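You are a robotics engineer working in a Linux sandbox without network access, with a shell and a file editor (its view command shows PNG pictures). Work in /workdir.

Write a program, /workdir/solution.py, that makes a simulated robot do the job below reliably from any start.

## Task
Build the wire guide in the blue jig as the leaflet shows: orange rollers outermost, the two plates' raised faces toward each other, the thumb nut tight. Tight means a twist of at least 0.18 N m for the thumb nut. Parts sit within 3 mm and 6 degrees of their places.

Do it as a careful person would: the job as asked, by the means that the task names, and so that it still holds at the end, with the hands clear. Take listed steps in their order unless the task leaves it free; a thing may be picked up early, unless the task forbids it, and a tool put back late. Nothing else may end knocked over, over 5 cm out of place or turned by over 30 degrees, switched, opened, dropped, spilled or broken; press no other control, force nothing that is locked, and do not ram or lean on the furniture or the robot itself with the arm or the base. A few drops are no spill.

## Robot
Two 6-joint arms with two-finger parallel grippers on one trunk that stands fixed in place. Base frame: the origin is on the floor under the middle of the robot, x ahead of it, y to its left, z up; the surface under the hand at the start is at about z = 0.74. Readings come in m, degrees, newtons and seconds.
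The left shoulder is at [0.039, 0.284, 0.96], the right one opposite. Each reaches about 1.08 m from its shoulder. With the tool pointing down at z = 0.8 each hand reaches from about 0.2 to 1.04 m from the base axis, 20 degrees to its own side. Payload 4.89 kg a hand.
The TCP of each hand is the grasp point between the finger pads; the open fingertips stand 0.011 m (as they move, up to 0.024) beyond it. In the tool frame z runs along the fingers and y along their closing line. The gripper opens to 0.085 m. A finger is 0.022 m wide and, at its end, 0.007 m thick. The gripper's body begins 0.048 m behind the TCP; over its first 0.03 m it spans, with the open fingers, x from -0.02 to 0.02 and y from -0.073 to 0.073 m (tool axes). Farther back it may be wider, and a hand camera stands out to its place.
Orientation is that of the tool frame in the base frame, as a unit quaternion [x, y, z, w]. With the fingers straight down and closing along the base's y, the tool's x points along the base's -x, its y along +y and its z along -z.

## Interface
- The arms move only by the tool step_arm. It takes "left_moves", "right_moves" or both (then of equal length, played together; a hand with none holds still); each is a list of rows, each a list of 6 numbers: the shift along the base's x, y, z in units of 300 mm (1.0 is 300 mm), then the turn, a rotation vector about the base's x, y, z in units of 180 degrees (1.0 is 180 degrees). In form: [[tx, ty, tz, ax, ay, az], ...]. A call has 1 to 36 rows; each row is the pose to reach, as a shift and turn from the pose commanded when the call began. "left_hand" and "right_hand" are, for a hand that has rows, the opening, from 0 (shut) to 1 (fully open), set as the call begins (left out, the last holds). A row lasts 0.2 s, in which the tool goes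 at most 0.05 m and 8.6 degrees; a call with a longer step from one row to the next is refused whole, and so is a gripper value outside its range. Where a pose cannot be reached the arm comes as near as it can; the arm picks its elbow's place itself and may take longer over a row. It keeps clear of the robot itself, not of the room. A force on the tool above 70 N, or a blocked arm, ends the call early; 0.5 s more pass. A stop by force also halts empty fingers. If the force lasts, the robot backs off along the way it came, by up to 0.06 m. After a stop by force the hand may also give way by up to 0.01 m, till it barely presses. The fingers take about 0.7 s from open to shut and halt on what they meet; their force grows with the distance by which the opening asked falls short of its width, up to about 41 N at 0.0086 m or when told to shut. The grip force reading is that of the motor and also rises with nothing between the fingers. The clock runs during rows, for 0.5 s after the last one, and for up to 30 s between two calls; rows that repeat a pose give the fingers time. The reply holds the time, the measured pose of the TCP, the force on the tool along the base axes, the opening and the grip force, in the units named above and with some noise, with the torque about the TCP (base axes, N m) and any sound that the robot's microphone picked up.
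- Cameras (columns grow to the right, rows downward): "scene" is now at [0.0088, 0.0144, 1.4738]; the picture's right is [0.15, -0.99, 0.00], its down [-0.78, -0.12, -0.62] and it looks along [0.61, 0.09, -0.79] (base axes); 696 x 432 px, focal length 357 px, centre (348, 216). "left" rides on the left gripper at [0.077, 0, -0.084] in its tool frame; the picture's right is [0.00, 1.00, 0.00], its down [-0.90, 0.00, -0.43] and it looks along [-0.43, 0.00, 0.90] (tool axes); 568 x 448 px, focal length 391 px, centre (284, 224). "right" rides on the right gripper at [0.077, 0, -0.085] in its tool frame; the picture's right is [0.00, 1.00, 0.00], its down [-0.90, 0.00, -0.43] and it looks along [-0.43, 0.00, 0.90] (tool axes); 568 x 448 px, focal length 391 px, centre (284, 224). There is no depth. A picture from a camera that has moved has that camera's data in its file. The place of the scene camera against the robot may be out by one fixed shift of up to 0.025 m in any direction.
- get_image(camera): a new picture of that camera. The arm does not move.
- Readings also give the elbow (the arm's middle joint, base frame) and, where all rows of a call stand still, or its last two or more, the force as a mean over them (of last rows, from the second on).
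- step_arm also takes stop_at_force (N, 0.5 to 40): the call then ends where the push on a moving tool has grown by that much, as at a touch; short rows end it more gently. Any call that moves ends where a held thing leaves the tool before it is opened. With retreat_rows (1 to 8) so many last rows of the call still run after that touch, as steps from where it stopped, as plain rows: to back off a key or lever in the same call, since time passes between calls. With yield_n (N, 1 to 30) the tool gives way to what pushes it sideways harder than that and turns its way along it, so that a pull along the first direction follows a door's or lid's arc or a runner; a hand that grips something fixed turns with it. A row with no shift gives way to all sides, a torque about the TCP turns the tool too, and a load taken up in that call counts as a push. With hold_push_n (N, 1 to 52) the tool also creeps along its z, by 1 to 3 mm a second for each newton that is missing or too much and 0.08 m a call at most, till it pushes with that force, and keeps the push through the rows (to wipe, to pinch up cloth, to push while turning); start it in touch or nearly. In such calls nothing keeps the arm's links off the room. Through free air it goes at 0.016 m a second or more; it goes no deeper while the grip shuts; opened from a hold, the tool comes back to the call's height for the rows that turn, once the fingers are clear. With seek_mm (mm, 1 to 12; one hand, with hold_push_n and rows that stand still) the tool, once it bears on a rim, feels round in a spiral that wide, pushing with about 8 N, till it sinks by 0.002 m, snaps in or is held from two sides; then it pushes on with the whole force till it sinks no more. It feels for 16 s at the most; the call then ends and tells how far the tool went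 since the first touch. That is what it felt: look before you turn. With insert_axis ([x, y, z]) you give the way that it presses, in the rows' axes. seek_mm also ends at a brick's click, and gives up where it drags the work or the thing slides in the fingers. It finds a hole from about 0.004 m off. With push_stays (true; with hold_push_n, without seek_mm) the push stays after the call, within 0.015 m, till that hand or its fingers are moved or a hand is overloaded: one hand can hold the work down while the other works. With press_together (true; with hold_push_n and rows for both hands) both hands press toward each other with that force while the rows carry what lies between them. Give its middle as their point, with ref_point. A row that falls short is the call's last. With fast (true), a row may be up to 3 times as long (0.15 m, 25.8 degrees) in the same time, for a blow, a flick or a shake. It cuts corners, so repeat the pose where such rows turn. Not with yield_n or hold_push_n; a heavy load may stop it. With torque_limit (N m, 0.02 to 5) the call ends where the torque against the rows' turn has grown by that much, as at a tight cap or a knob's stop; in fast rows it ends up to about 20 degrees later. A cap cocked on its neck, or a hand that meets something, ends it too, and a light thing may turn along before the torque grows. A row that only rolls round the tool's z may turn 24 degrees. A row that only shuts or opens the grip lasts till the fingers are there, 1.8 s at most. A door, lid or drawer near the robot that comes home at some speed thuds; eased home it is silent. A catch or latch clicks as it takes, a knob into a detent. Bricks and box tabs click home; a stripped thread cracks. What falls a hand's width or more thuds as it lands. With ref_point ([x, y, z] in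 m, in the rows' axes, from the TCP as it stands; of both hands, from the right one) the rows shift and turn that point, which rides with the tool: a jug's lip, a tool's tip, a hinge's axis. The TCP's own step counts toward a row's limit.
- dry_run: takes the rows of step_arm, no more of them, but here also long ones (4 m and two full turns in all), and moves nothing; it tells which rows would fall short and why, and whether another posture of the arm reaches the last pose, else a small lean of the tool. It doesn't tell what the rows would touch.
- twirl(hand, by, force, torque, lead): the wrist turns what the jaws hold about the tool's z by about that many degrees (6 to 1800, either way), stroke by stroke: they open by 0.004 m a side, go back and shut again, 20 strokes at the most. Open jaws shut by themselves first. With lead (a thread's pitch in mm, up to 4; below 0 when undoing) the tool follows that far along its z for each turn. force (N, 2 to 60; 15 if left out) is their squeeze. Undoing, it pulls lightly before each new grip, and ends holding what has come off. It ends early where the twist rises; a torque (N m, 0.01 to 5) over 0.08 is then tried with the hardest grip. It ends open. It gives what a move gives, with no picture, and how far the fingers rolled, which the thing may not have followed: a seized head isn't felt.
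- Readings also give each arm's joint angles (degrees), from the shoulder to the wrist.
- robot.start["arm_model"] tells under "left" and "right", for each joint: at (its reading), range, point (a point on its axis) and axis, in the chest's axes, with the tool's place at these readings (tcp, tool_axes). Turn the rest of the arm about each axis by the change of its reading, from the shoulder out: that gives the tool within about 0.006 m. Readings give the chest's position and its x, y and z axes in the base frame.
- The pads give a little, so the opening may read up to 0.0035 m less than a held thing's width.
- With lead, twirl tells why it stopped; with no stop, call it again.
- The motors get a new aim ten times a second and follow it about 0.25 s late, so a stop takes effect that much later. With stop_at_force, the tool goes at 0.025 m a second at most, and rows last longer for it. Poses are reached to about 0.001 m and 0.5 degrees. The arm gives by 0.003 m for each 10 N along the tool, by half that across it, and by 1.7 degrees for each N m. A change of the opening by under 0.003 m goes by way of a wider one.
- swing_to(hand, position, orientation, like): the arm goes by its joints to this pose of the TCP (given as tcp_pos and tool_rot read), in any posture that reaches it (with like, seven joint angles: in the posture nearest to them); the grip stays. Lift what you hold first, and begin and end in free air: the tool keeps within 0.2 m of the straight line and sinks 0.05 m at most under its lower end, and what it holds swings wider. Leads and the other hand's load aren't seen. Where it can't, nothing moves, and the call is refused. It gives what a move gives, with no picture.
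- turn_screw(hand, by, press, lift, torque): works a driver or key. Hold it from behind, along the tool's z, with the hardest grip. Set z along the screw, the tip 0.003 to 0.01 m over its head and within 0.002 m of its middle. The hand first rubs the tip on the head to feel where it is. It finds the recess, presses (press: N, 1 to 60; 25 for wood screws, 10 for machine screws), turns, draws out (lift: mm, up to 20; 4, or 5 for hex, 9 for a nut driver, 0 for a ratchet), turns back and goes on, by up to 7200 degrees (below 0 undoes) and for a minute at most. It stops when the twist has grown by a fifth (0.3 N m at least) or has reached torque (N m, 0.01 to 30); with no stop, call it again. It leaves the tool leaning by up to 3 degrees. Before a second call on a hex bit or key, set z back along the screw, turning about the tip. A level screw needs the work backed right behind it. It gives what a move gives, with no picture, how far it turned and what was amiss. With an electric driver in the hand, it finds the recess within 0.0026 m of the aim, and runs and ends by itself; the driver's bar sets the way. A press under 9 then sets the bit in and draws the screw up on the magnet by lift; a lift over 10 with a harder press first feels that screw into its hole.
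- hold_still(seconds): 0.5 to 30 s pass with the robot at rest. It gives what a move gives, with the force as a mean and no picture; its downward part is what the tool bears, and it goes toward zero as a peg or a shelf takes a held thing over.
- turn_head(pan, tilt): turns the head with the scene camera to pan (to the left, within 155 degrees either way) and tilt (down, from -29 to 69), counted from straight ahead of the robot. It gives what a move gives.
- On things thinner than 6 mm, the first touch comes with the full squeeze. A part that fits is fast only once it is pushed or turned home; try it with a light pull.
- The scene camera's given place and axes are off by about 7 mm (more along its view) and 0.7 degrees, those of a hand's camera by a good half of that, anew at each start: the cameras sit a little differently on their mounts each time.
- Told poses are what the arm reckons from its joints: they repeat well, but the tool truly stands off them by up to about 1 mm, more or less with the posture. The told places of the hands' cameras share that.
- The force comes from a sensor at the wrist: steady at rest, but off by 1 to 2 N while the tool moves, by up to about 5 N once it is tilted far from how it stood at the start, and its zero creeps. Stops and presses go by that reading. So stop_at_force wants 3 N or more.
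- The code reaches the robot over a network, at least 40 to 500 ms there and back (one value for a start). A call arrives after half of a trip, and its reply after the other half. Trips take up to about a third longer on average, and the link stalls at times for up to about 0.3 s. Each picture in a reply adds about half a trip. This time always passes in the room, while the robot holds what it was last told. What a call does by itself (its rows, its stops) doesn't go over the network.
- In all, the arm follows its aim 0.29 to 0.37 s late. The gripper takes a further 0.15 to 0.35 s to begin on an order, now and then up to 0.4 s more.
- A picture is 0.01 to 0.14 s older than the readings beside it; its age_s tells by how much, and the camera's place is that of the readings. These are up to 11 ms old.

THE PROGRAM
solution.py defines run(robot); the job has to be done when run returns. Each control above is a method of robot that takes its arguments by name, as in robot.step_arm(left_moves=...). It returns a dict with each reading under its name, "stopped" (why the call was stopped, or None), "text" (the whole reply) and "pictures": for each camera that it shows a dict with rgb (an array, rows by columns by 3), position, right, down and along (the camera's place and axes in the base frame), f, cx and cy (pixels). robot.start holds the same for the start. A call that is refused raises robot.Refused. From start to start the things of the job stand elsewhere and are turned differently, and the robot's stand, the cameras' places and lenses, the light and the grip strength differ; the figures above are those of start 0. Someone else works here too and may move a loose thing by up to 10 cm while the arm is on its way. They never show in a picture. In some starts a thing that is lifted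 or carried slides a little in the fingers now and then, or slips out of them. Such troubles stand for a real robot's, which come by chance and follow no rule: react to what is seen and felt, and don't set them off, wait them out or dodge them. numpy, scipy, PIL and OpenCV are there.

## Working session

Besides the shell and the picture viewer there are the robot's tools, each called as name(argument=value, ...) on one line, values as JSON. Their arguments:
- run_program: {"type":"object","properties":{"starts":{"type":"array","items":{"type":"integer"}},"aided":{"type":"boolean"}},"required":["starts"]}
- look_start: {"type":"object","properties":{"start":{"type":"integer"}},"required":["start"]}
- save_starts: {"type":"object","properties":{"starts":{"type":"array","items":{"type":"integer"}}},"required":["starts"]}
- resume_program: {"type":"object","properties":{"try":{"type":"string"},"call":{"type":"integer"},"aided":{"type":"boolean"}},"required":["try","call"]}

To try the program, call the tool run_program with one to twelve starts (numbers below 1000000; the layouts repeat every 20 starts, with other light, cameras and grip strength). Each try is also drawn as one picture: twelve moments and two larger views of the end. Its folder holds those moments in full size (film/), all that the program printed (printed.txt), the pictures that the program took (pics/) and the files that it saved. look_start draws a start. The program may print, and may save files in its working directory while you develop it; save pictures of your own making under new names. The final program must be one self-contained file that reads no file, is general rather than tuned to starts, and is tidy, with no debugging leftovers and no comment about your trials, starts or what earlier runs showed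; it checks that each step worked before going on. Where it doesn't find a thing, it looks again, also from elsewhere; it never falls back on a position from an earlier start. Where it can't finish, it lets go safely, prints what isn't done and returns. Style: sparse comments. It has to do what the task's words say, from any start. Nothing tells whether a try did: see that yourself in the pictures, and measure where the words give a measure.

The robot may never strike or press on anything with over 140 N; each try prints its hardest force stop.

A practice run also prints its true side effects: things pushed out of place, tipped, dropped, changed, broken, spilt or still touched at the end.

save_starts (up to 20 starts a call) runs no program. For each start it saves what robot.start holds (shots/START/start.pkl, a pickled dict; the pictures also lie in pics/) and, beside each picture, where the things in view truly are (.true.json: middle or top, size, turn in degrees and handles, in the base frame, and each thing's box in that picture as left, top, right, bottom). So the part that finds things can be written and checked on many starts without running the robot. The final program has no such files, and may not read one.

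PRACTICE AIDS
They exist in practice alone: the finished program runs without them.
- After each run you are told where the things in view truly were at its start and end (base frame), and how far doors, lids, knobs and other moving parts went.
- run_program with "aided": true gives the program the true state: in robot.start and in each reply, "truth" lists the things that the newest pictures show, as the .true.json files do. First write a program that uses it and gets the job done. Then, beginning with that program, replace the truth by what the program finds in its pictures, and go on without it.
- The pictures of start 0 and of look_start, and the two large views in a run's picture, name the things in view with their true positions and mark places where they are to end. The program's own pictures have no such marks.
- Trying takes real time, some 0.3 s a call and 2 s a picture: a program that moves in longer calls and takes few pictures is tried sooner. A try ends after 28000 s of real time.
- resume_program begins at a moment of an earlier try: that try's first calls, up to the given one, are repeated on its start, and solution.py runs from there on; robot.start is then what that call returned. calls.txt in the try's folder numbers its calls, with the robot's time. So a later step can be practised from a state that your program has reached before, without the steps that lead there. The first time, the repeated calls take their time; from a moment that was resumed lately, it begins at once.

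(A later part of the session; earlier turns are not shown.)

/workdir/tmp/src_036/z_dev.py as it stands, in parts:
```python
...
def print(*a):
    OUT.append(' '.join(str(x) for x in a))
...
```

run_program(starts=[88200,88202,88203,88205,88207,88208,88209,88211,88212,88214,88217,88218])

```text
start 88200: the program ran to its end; ended at 713 s after 314 calls; force stops 0; side effects: none; picture: runs/036_start88200/film.png
truly, at the start (base frame, m): square head bolt middle [0.741, -0.061, 0.783], turned -82.0 degrees; rail plate middle [0.48, 0.071, 0.746], turned -39.0 degrees; rail plate middle [0.68, 0.378, 0.746], turned -86.0 degrees; axle pin middle [0.746, -0.101, 0.769], turned -82.0 degrees; orange roller middle [0.631, -0.194, 0.752], turned 94.0 degrees; axle pin middle [0.752, -0.141, 0.769], turned -82.0 degrees; white roller middle [0.611, 0.244, 0.752], turned 40.0 degrees; axle pin middle [0.758, -0.18, 0.769], turned -82.0 degrees; white roller middle [0.762, 0.13, 0.752], turned -55.0 degrees; axle pin middle [0.764, -0.22, 0.769], turned -82.0 degrees; orange roller middle [0.795, 0.058, 0.752], turned 30.0 degrees; spacer middle [0.552, -0.173, 0.753], turned -125.0 degrees; thumb nut middle [0.831, -0.184, 0.748], turned -77.0 degrees; leaflet middle [0.94, 0.086, 0.873], turned -94.0 degrees; axle stand middle [0.752, -0.141, 0.75], turned -82.0 degrees
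truly, at the end (base frame, m): rail plate middle [0.66, 0.13, 0.762], turned -90.0 degrees; rail plate middle [0.66, 0.13, 0.8], turned -90.0 degrees; axle pin middle [0.66, 0.138, 0.781], turned -127.0 degrees; spacer middle [0.66, 0.17, 0.781], turned -169.0 degrees; thumb nut middle [0.66, 0.171, 0.814], turned 171.0 degrees
The wire guide is built and the thumb nut is tight.

start 88202: the program ran to its end; ended at 696 s after 316 calls; force stops 0; side effects: none; picture: runs/036_start88202/film.png
truly, at the start (base frame, m): square head bolt middle [0.774, -0.029, 0.783], turned -96.0 degrees; rail plate middle [0.555, 0.306, 0.746], turned 98.0 degrees; rail plate middle [0.774, 0.44, 0.746], turned -109.0 degrees; axle pin middle [0.77, -0.068, 0.769], turned -96.0 degrees; orange roller middle [0.857, -0.145, 0.752], turned 67.0 degrees; axle pin middle [0.767, -0.108, 0.769], turned -96.0 degrees; white roller middle [0.604, 0.182, 0.752], turned -161.0 degrees; axle pin middle [0.763, -0.148, 0.769], turned -96.0 degrees; white roller middle [0.515, -0.024, 0.752], turned -36.0 degrees; axle pin middle [0.759, -0.188, 0.769], turned -96.0 degrees; orange roller middle [0.648, 0.052, 0.752], turned -99.0 degrees; spacer middle [0.697, 0.019, 0.753], turned 85.0 degrees; thumb nut middle [0.665, -0.105, 0.748], turned -67.0 degrees; leaflet middle [0.965, 0.112, 0.873], turned -97.0 degrees; axle stand middle [0.767, -0.108, 0.75], turned -96.0 degrees
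truly, at the end (base frame, m): rail plate middle [0.71, 0.18, 0.762], turned -90.0 degrees; rail plate middle [0.71, 0.18, 0.8], turned -90.0 degrees; axle pin middle [0.71, 0.125, 0.781], turned -137.0 degrees; axle pin middle [0.71, 0.146, 0.781], turned -138.0 degrees; axle pin middle [0.71, 0.168, 0.781], turned -137.0 degrees; axle pin middle [0.71, 0.188, 0.781], turned -140.0 degrees; spacer middle [0.71, 0.221, 0.781], turned 43.0 degrees; thumb nut middle [0.71, 0.221, 0.814], turned -175.0 degrees
The wire guide is built and the thumb nut is tight.

start 88203: the program ran to its end; ended at 818 s after 355 calls; force stops 0; side effects: none; picture: runs/036_start88203/film.png
truly, at the start (base frame, m): square head bolt middle [0.696, 0.086, 0.783], turned -85.0 degrees; rail plate middle [0.455, 0.172, 0.746], turned 169.0 degrees; rail plate middle [0.536, 0.449, 0.746], turned -83.0 degrees; axle pin middle [0.699, 0.046, 0.769], turned -85.0 degrees; orange roller middle [0.501, -0.057, 0.752], turned -175.0 degrees; axle pin middle [0.702, 0.006, 0.769], turned -85.0 degrees; white roller middle [0.809, -0.13, 0.752], turned 68.0 degrees; axle pin middle [0.706, -0.034, 0.769], turned -85.0 degrees; white roller middle [0.482, -0.007, 0.752], turned 41.0 degrees; axle pin middle [0.709, -0.074, 0.769], turned -85.0 degrees; orange roller middle [0.585, 0.052, 0.752], turned 5.0 degrees; spacer middle [0.586, -0.116, 0.753], turned 110.0 degrees; thumb nut middle [0.693, 0.156, 0.748], turned -17.0 degrees; axle stand middle [0.702, 0.006, 0.75], turned -85.0 degrees; leaflet middle [0.859, 0.127, 0.873], turned -88.0 degrees
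truly, at the end (base frame, m): rail plate middle [0.61, 0.23, 0.762], turned -90.0 degrees; rail plate middle [0.61, 0.231, 0.8], turned -90.0 degrees; axle pin middle [0.61, 0.175, 0.781], turned -132.0 degrees; axle pin middle [0.61, 0.196, 0.781], turned -132.0 degrees; axle pin middle [0.61, 0.218, 0.781], turned -134.0 degrees; axle pin middle [0.61, 0.238, 0.781], turned -131.0 degrees; spacer middle [0.61, 0.271, 0.781], turned 68.0 degrees; thumb nut middle [0.61, 0.27, 0.814], turned -128.0 degrees
Looking again: the bolt does not go in.
The wire guide is built and the thumb nut is tight.

start 88205: the program ran to its end; ended at 634 s after 287 calls; force stops 0; side effects: none; picture: runs/036_start88205/film.png
truly, at the start (base frame, m): square head bolt middle [0.637, -0.115, 0.783], turned -101.0 degrees; rail plate middle [0.451, 0.286, 0.746], turned -84.0 degrees; rail plate middle [0.687, 0.281, 0.746], turned -110.0 degrees; axle pin middle [0.63, -0.155, 0.769], turned -101.0 degrees; orange roller middle [0.686, -0.096, 0.752], turned -38.0 degrees; axle pin middle [0.622, -0.194, 0.769], turned -101.0 degrees; white roller middle [0.528, 0.195, 0.752], turned -6.0 degrees; axle pin middle [0.615, -0.233, 0.769], turned -101.0 degrees; white roller middle [0.833, -0.113, 0.752], turned -106.0 degrees; axle pin middle [0.608, -0.273, 0.769], turned -101.0 degrees; orange roller middle [0.381, -0.109, 0.752], turned 52.0 degrees; spacer middle [0.538, -0.132, 0.753], turned 165.0 degrees; thumb nut middle [0.73, 0.168, 0.748], turned 177.0 degrees; axle stand middle [0.622, -0.194, 0.75], turned -101.0 degrees; leaflet middle [0.892, 0.155, 0.873], turned -94.0 degrees
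truly, at the end (base frame, m): rail plate middle [0.61, 0.08, 0.762], turned -90.0 degrees; rail plate middle [0.61, 0.08, 0.8], turned -90.0 degrees; axle pin middle [0.61, 0.088, 0.781], turned -143.0 degrees; spacer middle [0.61, 0.12, 0.781], turned 121.0 degrees; thumb nut middle [0.61, 0.121, 0.814], turned 62.0 degrees
The wire guide is built and the thumb nut is tight.

start 88207: the program ran to its end; ended at 587 s after 276 calls; force stops 0; side effects: none; picture: runs/036_start88207/film.png
truly, at the start (base frame, m): square head bolt middle [0.68, 0.065, 0.783], turned -90.0 degrees; rail plate middle [0.457, 0.232, 0.746], turned 49.0 degrees; rail plate middle [0.692, 0.465, 0.746], turned -90.0 degrees; axle pin middle [0.68, 0.025, 0.769], turned -90.0 degrees; orange roller middle [0.561, -0.078, 0.752], turned 43.0 degrees; axle pin middle [0.68, -0.015, 0.769], turned -90.0 degrees; white roller middle [0.477, 0.054, 0.752], turned 130.0 degrees; axle pin middle [0.68, -0.055, 0.769], turned -90.0 degrees; white roller middle [0.626, -0.058, 0.752], turned 131.0 degrees; axle pin middle [0.68, -0.095, 0.769], turned -90.0 degrees; orange roller middle [0.73, -0.082, 0.752], turned 84.0 degrees; spacer middle [0.574, 0.06, 0.753], turned -13.0 degrees; thumb nut middle [0.839, -0.027, 0.748], turned 164.0 degrees; leaflet middle [0.853, 0.233, 0.873], turned -82.0 degrees; axle stand middle [0.68, -0.015, 0.75], turned -90.0 degrees
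truly, at the end (base frame, m): rail plate middle [0.61, 0.23, 0.762], turned -90.0 degrees; rail plate middle [0.61, 0.231, 0.8], turned -90.0 degrees; axle pin middle [0.61, 0.196, 0.781], turned -132.0 degrees; axle pin middle [0.61, 0.218, 0.781], turned -132.0 degrees; axle pin middle [0.61, 0.238, 0.781], turned -132.0 degrees; spacer middle [0.61, 0.271, 0.781], turned -57.0 degrees; thumb nut middle [0.61, 0.27, 0.814], turned -56.0 degrees
The wire guide is built and the thumb nut is tight.

start 88208: the program ran to its end; ended at 721 s after 323 calls; force stops 0; side effects: none; picture: runs/036_start88208/film.png
truly, at the start (base frame, m): square head bolt middle [0.776, 0.081, 0.783], turned -90.0 degrees; rail plate middle [0.558, 0.231, 0.746], turned 159.0 degrees; rail plate middle [0.667, 0.459, 0.746], turned -75.0 degrees; axle pin middle [0.776, 0.041, 0.769], turned -90.0 degrees; orange roller middle [0.727, 0.076, 0.752], turned -74.0 degrees; axle pin middle [0.776, 0.001, 0.769], turned -90.0 degrees; white roller middle [0.764, -0.162, 0.752], turned -144.0 degrees; white roller middle [0.85, 0.048, 0.752], turned 172.0 degrees; axle pin middle [0.776, -0.079, 0.769], turned -90.0 degrees; orange roller middle [0.718, 0.009, 0.752], turned 108.0 degrees; spacer middle [0.863, -0.065, 0.753], turned 164.0 degrees; thumb nut middle [0.797, 0.265, 0.748], turned -163.0 degrees; leaflet middle [0.956, 0.308, 0.873], turned -92.0 degrees
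truly, at the end (base frame, m): rail plate middle [0.71, 0.23, 0.762], turned -90.0 degrees; rail plate middle [0.71, 0.23, 0.8], turned -90.0 degrees; axle pin middle [0.71, 0.196, 0.781], turned -134.0 degrees; axle pin middle [0.71, 0.218, 0.781], turned -132.0 degrees; axle pin middle [0.71, 0.238, 0.781], turned -133.0 degrees; spacer middle [0.71, 0.27, 0.781], turned 129.0 degrees; thumb nut middle [0.71, 0.271, 0.814], turned 88.0 degrees
The wire guide is built and the thumb nut is tight.

start 88209: the program ran to its end; ended at 741 s after 349 calls; force stops 0; side effects: none; picture: runs/036_start88209/film.png
truly, at the start (base frame, m): square head bolt middle [0.838, 0.035, 0.783], turned -89.0 degrees; rail plate middle [0.549, 0.31, 0.746], turned -70.0 degrees; rail plate middle [0.672, 0.438, 0.746], turned -129.0 degrees; axle pin middle [0.838, -0.005, 0.769], turned -89.0 degrees; orange roller middle [0.883, -0.014, 0.752], turned 171.0 degrees; white roller middle [0.846, 0.22, 0.752], turned 51.0 degrees; white roller middle [0.685, 0.285, 0.752], turned 128.0 degrees; axle pin middle [0.839, -0.125, 0.769], turned -89.0 degrees; orange roller middle [0.667, 0.141, 0.752], turned -84.0 degrees; spacer middle [0.848, 0.275, 0.753], turned -99.0 degrees; thumb nut middle [0.685, 0.098, 0.748], turned 169.0 degrees; axle stand middle [0.839, -0.045, 0.75], turned -89.0 degrees
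truly, at the end (base frame, m): rail plate middle [0.76, 0.23, 0.762], turned -90.0 degrees; rail plate middle [0.76, 0.23, 0.8], turned -90.0 degrees; axle pin middle [0.76, 0.196, 0.781], turned -121.0 degrees; axle pin middle [0.76, 0.218, 0.781], turned -121.0 degrees; axle pin middle [0.76, 0.238, 0.781], turned -145.0 degrees; spacer middle [0.76, 0.27, 0.781], turned -142.0 degrees; thumb nut middle [0.76, 0.271, 0.814], turned 55.0 degrees
Looking again: the rail plate slipped out.
The wire guide is built and the thumb nut is tight.

start 88211: the program ran to its end; ended at 600 s after 275 calls; force stops 0; side effects: none; picture: runs/036_start88211/film.png
truly, at the start (base frame, m): square head bolt middle [0.615, 0.029, 0.783], turned -77.0 degrees; rail plate middle [0.52, 0.35, 0.746], turned -128.0 degrees; rail plate middle [0.667, 0.37, 0.746], turned -64.0 degrees; axle pin middle [0.624, -0.01, 0.769], turned -77.0 degrees; orange roller middle [0.675, 0.175, 0.752], turned -61.0 degrees; axle pin middle [0.633, -0.049, 0.769], turned -77.0 degrees; white roller middle [0.517, 0.082, 0.752], turned -155.0 degrees; axle pin middle [0.641, -0.088, 0.769], turned -77.0 degrees; white roller middle [0.502, -0.055, 0.752], turned -110.0 degrees; axle pin middle [0.65, -0.127, 0.769], turned -77.0 degrees; orange roller middle [0.688, -0.197, 0.752], turned 103.0 degrees; spacer middle [0.722, -0.076, 0.753], turned -99.0 degrees; thumb nut middle [0.641, -0.245, 0.748], turned -133.0 degrees; axle stand middle [0.633, -0.049, 0.75], turned -77.0 degrees; leaflet middle [0.877, 0.167, 0.873], turned -95.0 degrees
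truly, at the end (base frame, m): rail plate middle [0.61, 0.18, 0.762], turned -90.0 degrees; rail plate middle [0.61, 0.179, 0.8], turned -90.0 degrees; axle pin middle [0.61, 0.125, 0.781], turned -120.0 degrees; axle pin middle [0.61, 0.146, 0.781], turned -120.0 degrees; axle pin middle [0.61, 0.168, 0.781], turned -121.0 degrees; axle pin middle [0.61, 0.188, 0.781], turned -120.0 degrees; spacer middle [0.61, 0.221, 0.781], turned -143.0 degrees; thumb nut middle [0.61, 0.221, 0.814], turned 116.0 degrees
The wire guide is built and the thumb nut is tight.

start 88212: the program ran to its end; ended at 746 s after 348 calls; force stops 0; side effects: none; picture: runs/036_start88212/film.png
truly, at the start (base frame, m): rail plate middle [0.468, 0.316, 0.746], turned -78.0 degrees; rail plate middle [0.574, 0.33, 0.746], turned -80.0 degrees; axle pin middle [0.644, -0.048, 0.769], turned -90.0 degrees; orange roller middle [0.729, 0.177, 0.752], turned -68.0 degrees; axle pin middle [0.644, -0.088, 0.769], turned -90.0 degrees; white roller middle [0.478, 0.03, 0.752], turned 108.0 degrees; axle pin middle [0.644, -0.128, 0.769], turned -90.0 degrees; white roller middle [0.716, 0.041, 0.752], turned 140.0 degrees; axle pin middle [0.643, -0.168, 0.769], turned -90.0 degrees; orange roller middle [0.372, -0.06, 0.752], turned -56.0 degrees; spacer middle [0.434, 0.002, 0.753], turned -153.0 degrees; thumb nut middle [0.808, -0.233, 0.748], turned -136.0 degrees; leaflet middle [0.862, 0.046, 0.873], turned -92.0 degrees; axle stand middle [0.644, -0.088, 0.75], turned -90.0 degrees
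truly, at the end (base frame, m): rail plate middle [0.61, 0.13, 0.762], turned -90.0 degrees; rail plate middle [0.61, 0.13, 0.8], turned -90.0 degrees; axle pin middle [0.61, 0.096, 0.781], turned -140.0 degrees; axle pin middle [0.61, 0.118, 0.781], turned -138.0 degrees; axle pin middle [0.61, 0.138, 0.781], turned -138.0 degrees; spacer middle [0.61, 0.171, 0.781], turned 163.0 degrees; thumb nut middle [0.61, 0.171, 0.814], turned 101.0 degrees
Looking again: the rail plate slipped out.
The wire guide is built and the thumb nut is tight.

start 88214: the program ran to its end; ended at 6894 s after 3160 calls; force stops 0; side effects: none; picture: runs/036_start88214/film.png
truly, at the start (base frame, m): square head bolt middle [0.757, 0.047, 0.783], turned -71.0 degrees; rail plate middle [0.594, 0.39, 0.746], turned -34.0 degrees; rail plate middle [0.807, 0.37, 0.746], turned -106.0 degrees; axle pin middle [0.77, 0.009, 0.769], turned -71.0 degrees; orange roller middle [0.558, 0.29, 0.752], turned -117.0 degrees; axle pin middle [0.783, -0.029, 0.769], turned -71.0 degrees; white roller middle [0.595, -0.065, 0.752], turned -61.0 degrees; axle pin middle [0.796, -0.067, 0.769], turned -71.0 degrees; white roller middle [0.826, 0.109, 0.752], turned -168.0 degrees; axle pin middle [0.809, -0.104, 0.769], turned -71.0 degrees; orange roller middle [0.611, 0.017, 0.752], turned -83.0 degrees; spacer middle [0.682, -0.02, 0.753], turned 31.0 degrees; thumb nut middle [0.557, 0.218, 0.748], turned 137.0 degrees; axle stand middle [0.783, -0.029, 0.75], turned -71.0 degrees
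truly, at the end (base frame, m): rail plate middle [0.71, 0.18, 0.762], turned -90.0 degrees; rail plate middle [0.807, 0.37, 0.746], turned -106.0 degrees; axle pin middle [0.71, 0.125, 0.781], turned -113.0 degrees; orange roller middle [0.558, 0.29, 0.752], turned -117.0 degrees; axle pin middle [0.714, 0.059, 0.744], turned -74.0 degrees; white roller middle [0.595, -0.065, 0.752], turned -61.0 degrees; white roller middle [0.826, 0.109, 0.752], turned -168.0 degrees; orange roller middle [0.611, 0.017, 0.752], turned -83.0 degrees; spacer middle [0.682, -0.02, 0.753], turned 31.0 degrees; thumb nut middle [0.557, 0.218, 0.748], turned 137.0 degrees
Looking again: the axle pin slipped out.
Looking again: the axle pin slipped out.
Stopped: too many tries. Not done: pin 3, pin 2, pin 1, roller 4, roller 3, roller 2, roller 1, spacer, upper plate, thumb nut, tightening.

start 88217: the program ran to its end; ended at 844 s after 364 calls; force stops 0; side effects: none; picture: runs/036_start88217/film.png
truly, at the start (base frame, m): square head bolt middle [0.731, -0.071, 0.783], turned -91.0 degrees; rail plate middle [0.84, 0.356, 0.746], turned -91.0 degrees; rail plate middle [0.706, 0.35, 0.746], turned -119.0 degrees; axle pin middle [0.73, -0.111, 0.769], turned -91.0 degrees; orange roller middle [0.828, -0.189, 0.752], turned 10.0 degrees; axle pin middle [0.729, -0.151, 0.769], turned -91.0 degrees; white roller middle [0.879, -0.214, 0.752], turned -94.0 degrees; axle pin middle [0.728, -0.191, 0.769], turned -91.0 degrees; white roller middle [0.877, 0.021, 0.752], turned 180.0 degrees; axle pin middle [0.728, -0.231, 0.769], turned -91.0 degrees; orange roller middle [0.784, -0.176, 0.752], turned -131.0 degrees; spacer middle [0.606, 0.155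, 0.753], turned 133.0 degrees; thumb nut middle [0.653, -0.044, 0.748], turned 60.0 degrees; axle stand middle [0.729, -0.151, 0.75], turned -91.0 degrees
truly, at the end (base frame, m): rail plate middle [0.76, 0.08, 0.762], turned -90.0 degrees; rail plate middle [0.76, 0.08, 0.8], turned -90.0 degrees; axle pin middle [0.76, 0.088, 0.781], turned -138.0 degrees; spacer middle [0.76, 0.12, 0.781], turned 88.0 degrees; thumb nut middle [0.76, 0.121, 0.814], turned -45.0 degrees
The wire guide is built and the thumb nut is tight.

start 88218: the program ran to its end; ended at 657 s after 313 calls; force stops 0; side effects: none; picture: runs/036_start88218/film.png
truly, at the start (base frame, m): square head bolt middle [0.736, -0.021, 0.783], turned -106.0 degrees; rail plate middle [0.576, 0.324, 0.746], turned -161.0 degrees; rail plate middle [0.75, 0.422, 0.746], turned -57.0 degrees; axle pin middle [0.725, -0.059, 0.769], turned -106.0 degrees; orange roller middle [0.664, 0.166, 0.752], turned -126.0 degrees; axle pin middle [0.714, -0.098, 0.769], turned -106.0 degrees; white roller middle [0.807, -0.126, 0.752], turned -81.0 degrees; axle pin middle [0.703, -0.136, 0.769], turned -106.0 degrees; white roller middle [0.816, -0.065, 0.752], turned -95.0 degrees; axle pin middle [0.692, -0.175, 0.769], turned -106.0 degrees; orange roller middle [0.702, 0.044, 0.752], turned -147.0 degrees; spacer middle [0.899, -0.238, 0.753], turned 106.0 degrees; thumb nut middle [0.839, 0.14, 0.748], turned 13.0 degrees; axle stand middle [0.714, -0.098, 0.75], turned -106.0 degrees
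truly, at the end (base frame, m): rail plate middle [0.76, 0.18, 0.762], turned -90.0 degrees; rail plate middle [0.76, 0.18, 0.8], turned -90.0 degrees; axle pin middle [0.76, 0.146, 0.781], turned -151.0 degrees; axle pin middle [0.76, 0.168, 0.781], turned -150.0 degrees; axle pin middle [0.76, 0.188, 0.781], turned -150.0 degrees; spacer middle [0.76, 0.22, 0.781], turned 54.0 degrees; thumb nut middle [0.76, 0.221, 0.814], turned -98.0 degrees
The wire guide is built and the thumb nut is tight.
```

```bash
cd /workdir && R=runs/036_start88214; wc -l $R/calls.txt; ls $R/pics | wc -l; cut -c1-150 $R/calls.txt | sed -n 60,260p; cat dev/sheet.py dev/ends.py
```

```text
3160 runs/036_start88214/calls.txt
1648
60 78.7 s get_image
61 87.9 s dry_run
62 89.8 s step_arm
63 89.9 s get_image
64 90.2 s dry_run
65 92.7 s step_arm
66 92.8 s get_image
67 93.1 s dry_run
68 95.6 s step_arm
69 95.7 s get_image
70 95.9 s dry_run
71 98.1 s step_arm
72 98.2 s get_image
73 107.2 s dry_run
74 109.6 s step_arm
75 109.7 s get_image
76 111.4 s step_arm
77 113.0 s step_arm
78 114.9 s step_arm
79 116.6 s step_arm
80 116.7 s dry_run
81 119.7 s step_arm
82 119.8 s get_image
83 122.0 s step_arm
84 127.5 s step_arm
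85 129.2 s step_arm
86 131.1 s step_arm
87 131.2 s get_image
88 132.2 s dry_run
89 134.4 s step_arm
90 134.5 s get_image
91 136.0 s step_arm
92 139.1 s step_arm
93 140.8 s step_arm
94 142.5 s step_arm
95 142.7 s dry_run
96 145.2 s step_arm
97 145.3 s get_image
98 147.4 s step_arm
99 150.1 s step_arm
100 151.6 s step_arm
101 153.5 s step_arm
102 153.6 s get_image
103 153.9 s dry_run
104 156.8 s step_arm
105 156.9 s get_image
106 157.8 s dry_run
107 160.6 s step_arm
108 160.7 s get_image
109 163.1 s step_arm
110 166.3 s step_arm
111 168.0 s step_arm
112 169.7 s step_arm
113 169.8 s dry_run
114 172.4 s step_arm
115 175.7 s step_arm
116 175.8 s get_image
117 178.1 s step_arm
118 178.2 s get_image
119 180.6 s step_arm
120 180.8 s get_image
121 183.2 s step_arm
122 183.3 s get_image
123 185.6 s step_arm
124 185.7 s get_image
125 188.1 s step_arm
126 188.2 s get_image
127 189.4 s dry_run
128 191.5 s step_arm
129 191.6 s get_image
130 195.1 s dry_run
131 197.8 s step_arm
132 197.9 s get_image
133 198.2 s dry_run
134 200.1 s step_arm
135 200.2 s get_image
136 200.5 s dry_run
137 202.4 s step_arm
138 202.5 s get_image
139 210.9 s dry_run
140 213.0 s step_arm
141 213.1 s get_image
142 213.3 s dry_run
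143 215.8 s step_arm
144 216.0 s get_image
145 216.2 s dry_run
146 218.8 s step_arm
147 218.9 s get_image
148 219.1 s dry_run
149 221.2 s step_arm
150 221.3 s get_image
151 238.3 s dry_run
152 242.0 s step_arm
153 242.1 s get_image
154 243.7 s step_arm
155 245.4 s step_arm
156 247.1 s step_arm
157 248.4 s step_arm
158 249.5 s step_arm
159 252.4 s step_arm
160 252.6 s get_image
161 254.8 s step_arm
162 254.9 s get_image
163 257.4 s step_arm
164 257.5 s get_image
165 259.9 s step_arm
166 260.1 s get_image
167 262.3 s step_arm
168 262.4 s get_image
169 264.8 s step_arm
170 265.0 s get_image
171 268.4 s step_arm
172 268.5 s get_image
173 271.1 s step_arm
174 271.2 s get_image
175 273.5 s step_arm
176 273.6 s get_image
177 277.0 s step_arm
178 277.1 s get_image
179 280.4 s step_arm
180 280.5 s get_image
181 282.7 s step_arm
182 282.9 s get_image
183 285.1 s step_arm
184 285.2 s get_image
185 287.9 s step_arm
186 288.0 s get_image
187 292.8 s step_arm
188 294.1 s step_arm
189 294.3 s get_image
190 296.4 s dry_run
191 298.9 s step_arm
192 299.0 s get_image
193 306.2 s dry_run
194 308.9 s step_arm
195 309.1 s get_image
196 309.3 s dry_run
197 311.2 s step_arm
198 311.4 s get_image
199 311.6 s dry_run
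200 313.5 s step_arm
201 313.6 s get_image
202 330.1 s dry_run
203 332.0 s step_arm
204 332.2 s get_image
205 332.4 s dry_run
206 334.9 s step_arm
207 335.1 s get_image
208 335.3 s dry_run
209 337.8 s step_arm
210 338.0 s get_image
211 338.2 s dry_run
212 340.3 s step_arm
213 340.4 s get_image
214 366.8 s dry_run
215 366.9 s dry_run
216 369.1 s step_arm
217 371.6 s step_arm
218 374.3 s step_arm
219 376.2 s step_arm
220 376.4 s dry_run
221 378.5 s step_arm
222 378.6 s get_image
223 378.8 s dry_run
224 380.9 s step_arm
225 381.1 s get_image
226 381.3 s dry_run
227 383.9 s step_arm
228 384.0 s get_image
229 384.2 s dry_run
230 386.8 s step_arm
231 386.9 s get_image
232 391.4 s dry_run
233 392.6 s step_arm
234 392.7 s get_image
235 392.9 s dry_run
236 395.5 s step_arm
237 395.6 s get_image
238 395.8 s dry_run
239 398.3 s step_arm
240 398.4 s get_image
241 398.7 s dry_run
242 400.8 s step_arm
243 400.9 s get_image
244 426.8 s dry_run
245 426.9 s dry_run
246 429.6 s step_arm
247 432.1 s step_arm
248 434.9 s step_arm
249 436.8 s step_arm
250 436.9 s dry_run
251 439.0 s step_arm
252 439.2 s get_image
253 439.4 s dry_run
254 441.5 s step_arm
255 441.6 s get_image
256 441.9 s dry_run
257 444.4 s step_arm
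258 444.5 s get_image
259 444.8 s dry_run
260 447.3 s step_arm
import sys; sys.path.insert(0,'/workdir/dev')
import glob, cv2, numpy as np
run=sys.argv[1]; fs=sorted(glob.glob(f'/workdir/runs/{run}/pics/*_left.png'),key=lambda f:int(f.split('/')[-1].split('_')[0]))
idx=[int(a) for a in sys.argv[2].split(',')]; cols=int(sys.argv[3]) if len(sys.argv)>3 else 4; w=1600//cols; ims=[]
for i in idx:
    im=cv2.resize(cv2.imread(fs[i]),(w,w*448//568),interpolation=cv2.INTER_AREA); cv2.putText(im,str(i),(3,18),0,0.6,(0,255,0),2); ims.append(im)
while len(ims)%cols: ims.append(ims[0]*0)
cv2.imwrite('/workdir/tmp/m.png',np.vstack([np.hstack(ims[k:k+cols]) for k in range(0,len(ims),cols)]))
import sys,glob,json,numpy as np,cv2
run=sys.argv[1]; rows=[]
dirs=sorted(glob.glob(f'/workdir/runs/{run}_start*'))
for d in dirs:
    fs=sorted(glob.glob(d+'/pics/*_left.png'),key=lambda f:int(f.split('/')[-1].split('_')[0]))
    # the last picture that shows much orange beside blue and red (rollers and spacer on, before the upper plate)
    best=None
    for f in fs[::-1][:60]:
        im=cv2.imread(f); h,s,v=cv2.split(cv2.cvtColor(im,cv2.COLOR_BGR2HSV))
        o=((h>6)&(h<16)&(s>150)&(v>70)).sum(); r=(((h<4)|(h>174))&(s>130)&(v>50)).sum(); b=((h>100)&(h<125)&(s>110)).sum()
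        sc=min(o,r*0.6) if b>12000 else 0
        if best is None or sc>best[0]: best=(sc,f)
    end=cv2.imread(sorted(glob.glob(d+'/film/*'))[-1]); h,s,v=cv2.split(cv2.cvtColor(end,cv2.COLOR_BGR2HSV))
    r=np.argwhere(((h<4)|(h>174))&(s>130)&(v>40)); b=((h>105)&(h<122)&(s>150)).astype(np.uint8)
    n,l,st,c=cv2.connectedComponentsWithStats(cv2.dilate(b,np.ones((5,5),np.uint8))); k=[i for i in range(1,n) if 400<st[i,4]<5000]
    k=max(k,key=lambda i:c[i,1]) if k else 0; x,y=c[k]
    M=np.array([[3,0,130-3*x],[0,3,110-3*y]]); e=cv2.warpAffine(end,M,(260,205),flags=cv2.INTER_CUBIC)
    a=cv2.resize(cv2.imread(best[1]),(260,205),interpolation=cv2.INTER_AREA); z=cv2.resize(cv2.imread(fs[-1]),(260,205),interpolation=cv2.INTER_AREA)
    cv2.putText(a,d.split('start')[-1],(3,15),0,0.55,(0,255,0),2); rows.append(np.hstack([a,z,e]))
if len(rows)%2: rows.append(rows[0]*0)
cv2.imwrite('/workdir/tmp/m.png',np.hstack([np.vstack(rows[:len(rows)//2]),np.vstack(rows[len(rows)//2:])]))
```

View /workdir/runs/036_start88214/film.png

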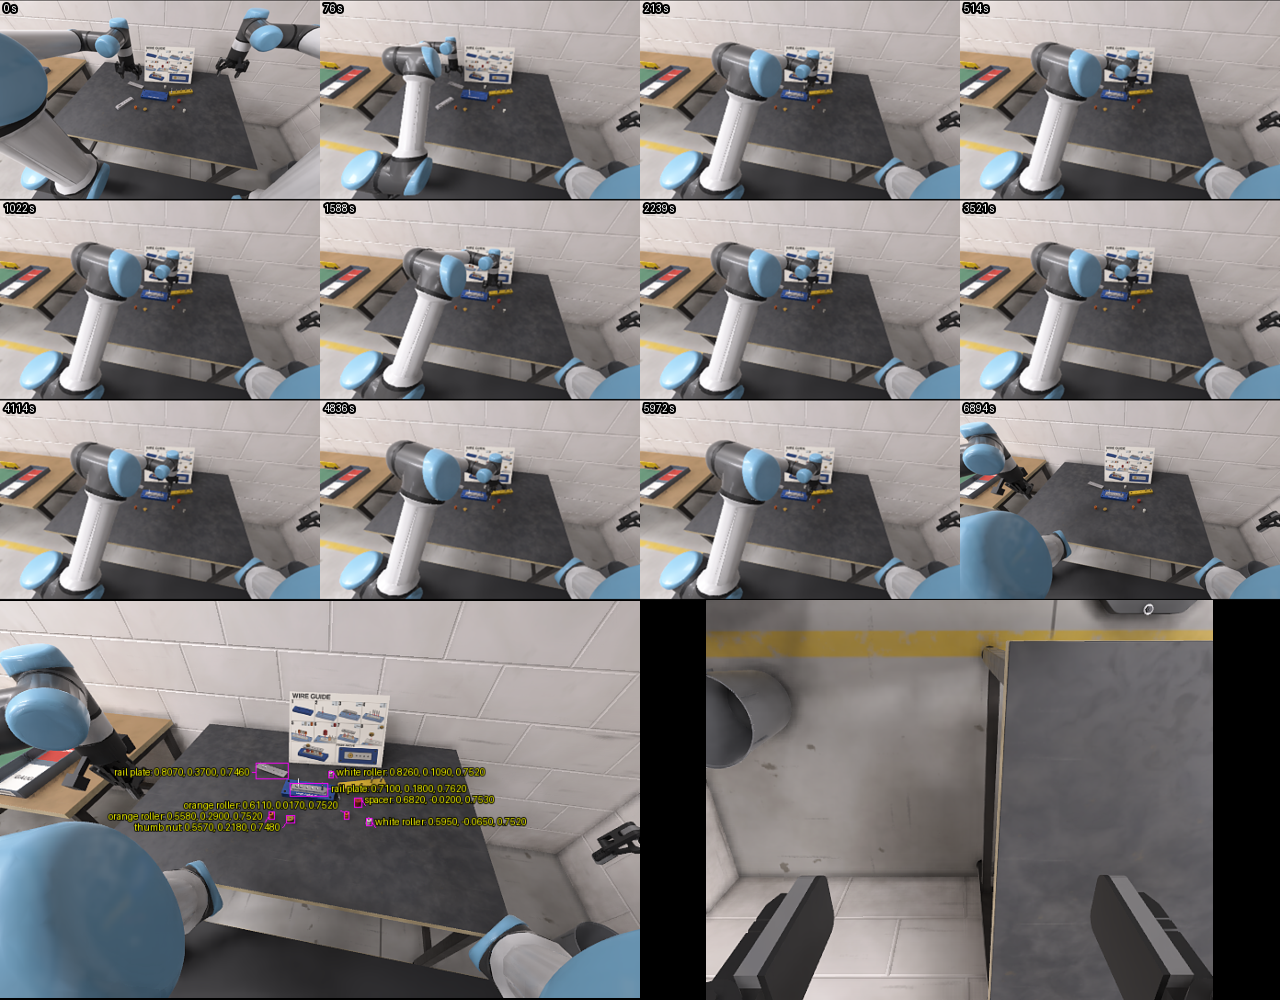

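```bash
cd /workdir && python3 - <<'EOF'
import glob
fs=sorted(glob.glob('runs/036_start88214/pics/*_left.png'),key=lambda f:int(f.split('/')[-1].split('_')[0]))
print([(i,f.split('/')[-1].split('_')[0]) for i,f in enumerate(fs[:100])])
EOF
python3 dev/sheet.py 036_start88214 36,37,38,39,40,41,42,43,44,58,59,60,61,62,63,64,65,66,67,68 4; ls -la runs/036_start88214 | head -20; stat -c '%y %n' runs/036_start*/printed.txt
```

```text
[(0, '000'), (1, '006'), (2, '008'), (3, '010'), (4, '013'), (5, '015'), (6, '018'), (7, '021'), (8, '025'), (9, '028'), (10, '032'), (11, '036'), (12, '040'), (13, '048'), (14, '055'), (15, '058'), (16, '062'), (17, '065'), (18, '069'), (19, '072'), (20, '076'), (21, '079'), (22, '083'), (23, '086'), (24, '091'), (25, '100'), (26, '106'), (27, '110'), (28, '118'), (29, '124'), (30, '127'), (31, '131'), (32, '140'), (33, '142'), (34, '145'), (35, '147'), (36, '149'), (37, '151'), (38, '155'), (39, '158'), (40, '161'), (41, '165'), (42, '168'), (43, '172'), (44, '175'), (45, '178'), (46, '182'), (47, '190'), (48, '192'), (49, '194'), (50, '196'), (51, '198'), (52, '200'), (53, '203'), (54, '205'), (55, '207'), (56, '209'), (57, '211'), (58, '214'), (59, '216'), (60, '218'), (61, '221'), (62, '225'), (63, '228'), (64, '231'), (65, '234'), (66, '238'), (67, '241'), (68, '244'), (69, '247'), (70, '257'), (71, '260'), (72, '263'), (73, '267'), (74, '270'), (75, '273'), (76, '276'), (77, '279'), (78, '289'), (79, '292'), (80, '295'), (81, '298'), (82, '302'), (83, '305'), (84, '308'), (85, '311'), (86, '321'), (87, '324'), (88, '327'), (89, '330'), (90, '333'), (91, '337'), (92, '340'), (93, '343'), (94, '353'), (95, '356'), (96, '359'), (97, '362'), (98, '365'), (99, '368')]
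total 1588
drwxr-xr-x   4 agent agent    4096 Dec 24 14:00 .
drwxr-xr-x 177 agent agent    4096 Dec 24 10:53 ..
-rw-r--r--   1 agent agent   70762 Jan  1  1970 calls.txt
drwxr-xr-x   2 agent agent    4096 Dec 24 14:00 film
-rw-r--r--   1 agent agent 1392273 Jan  1  1970 film.png
drwxr-xr-x   2 agent agent   65536 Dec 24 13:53 pics
-rw-r--r--   1 agent agent     222 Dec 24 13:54 printed.txt
-rw-r--r--   1 agent agent   72656 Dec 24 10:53 solution.py
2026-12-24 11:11:16.541695489 +0000 runs/036_start88200/printed.txt
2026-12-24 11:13:16.549699875 +0000 runs/036_start88202/printed.txt
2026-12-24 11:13:50.493701116 +0000 runs/036_start88203/printed.txt
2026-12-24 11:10:34.757693962 +0000 runs/036_start88205/printed.txt
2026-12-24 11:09:12.137690942 +0000 runs/036_start88207/printed.txt
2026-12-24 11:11:37.490611980 +0000 runs/036_start88208/printed.txt
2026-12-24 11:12:54.981699087 +0000 runs/036_start88209/printed.txt
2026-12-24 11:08:46.285689997 +0000 runs/036_start88211/printed.txt
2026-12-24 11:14:15.181702018 +0000 runs/036_start88212/printed.txt
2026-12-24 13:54:42.998053907 +0000 runs/036_start88214/printed.txt
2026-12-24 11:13:34.149700519 +0000 runs/036_start88217/printed.txt
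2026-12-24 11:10:31.377693839 +0000 runs/036_start88218/printed.txt
```

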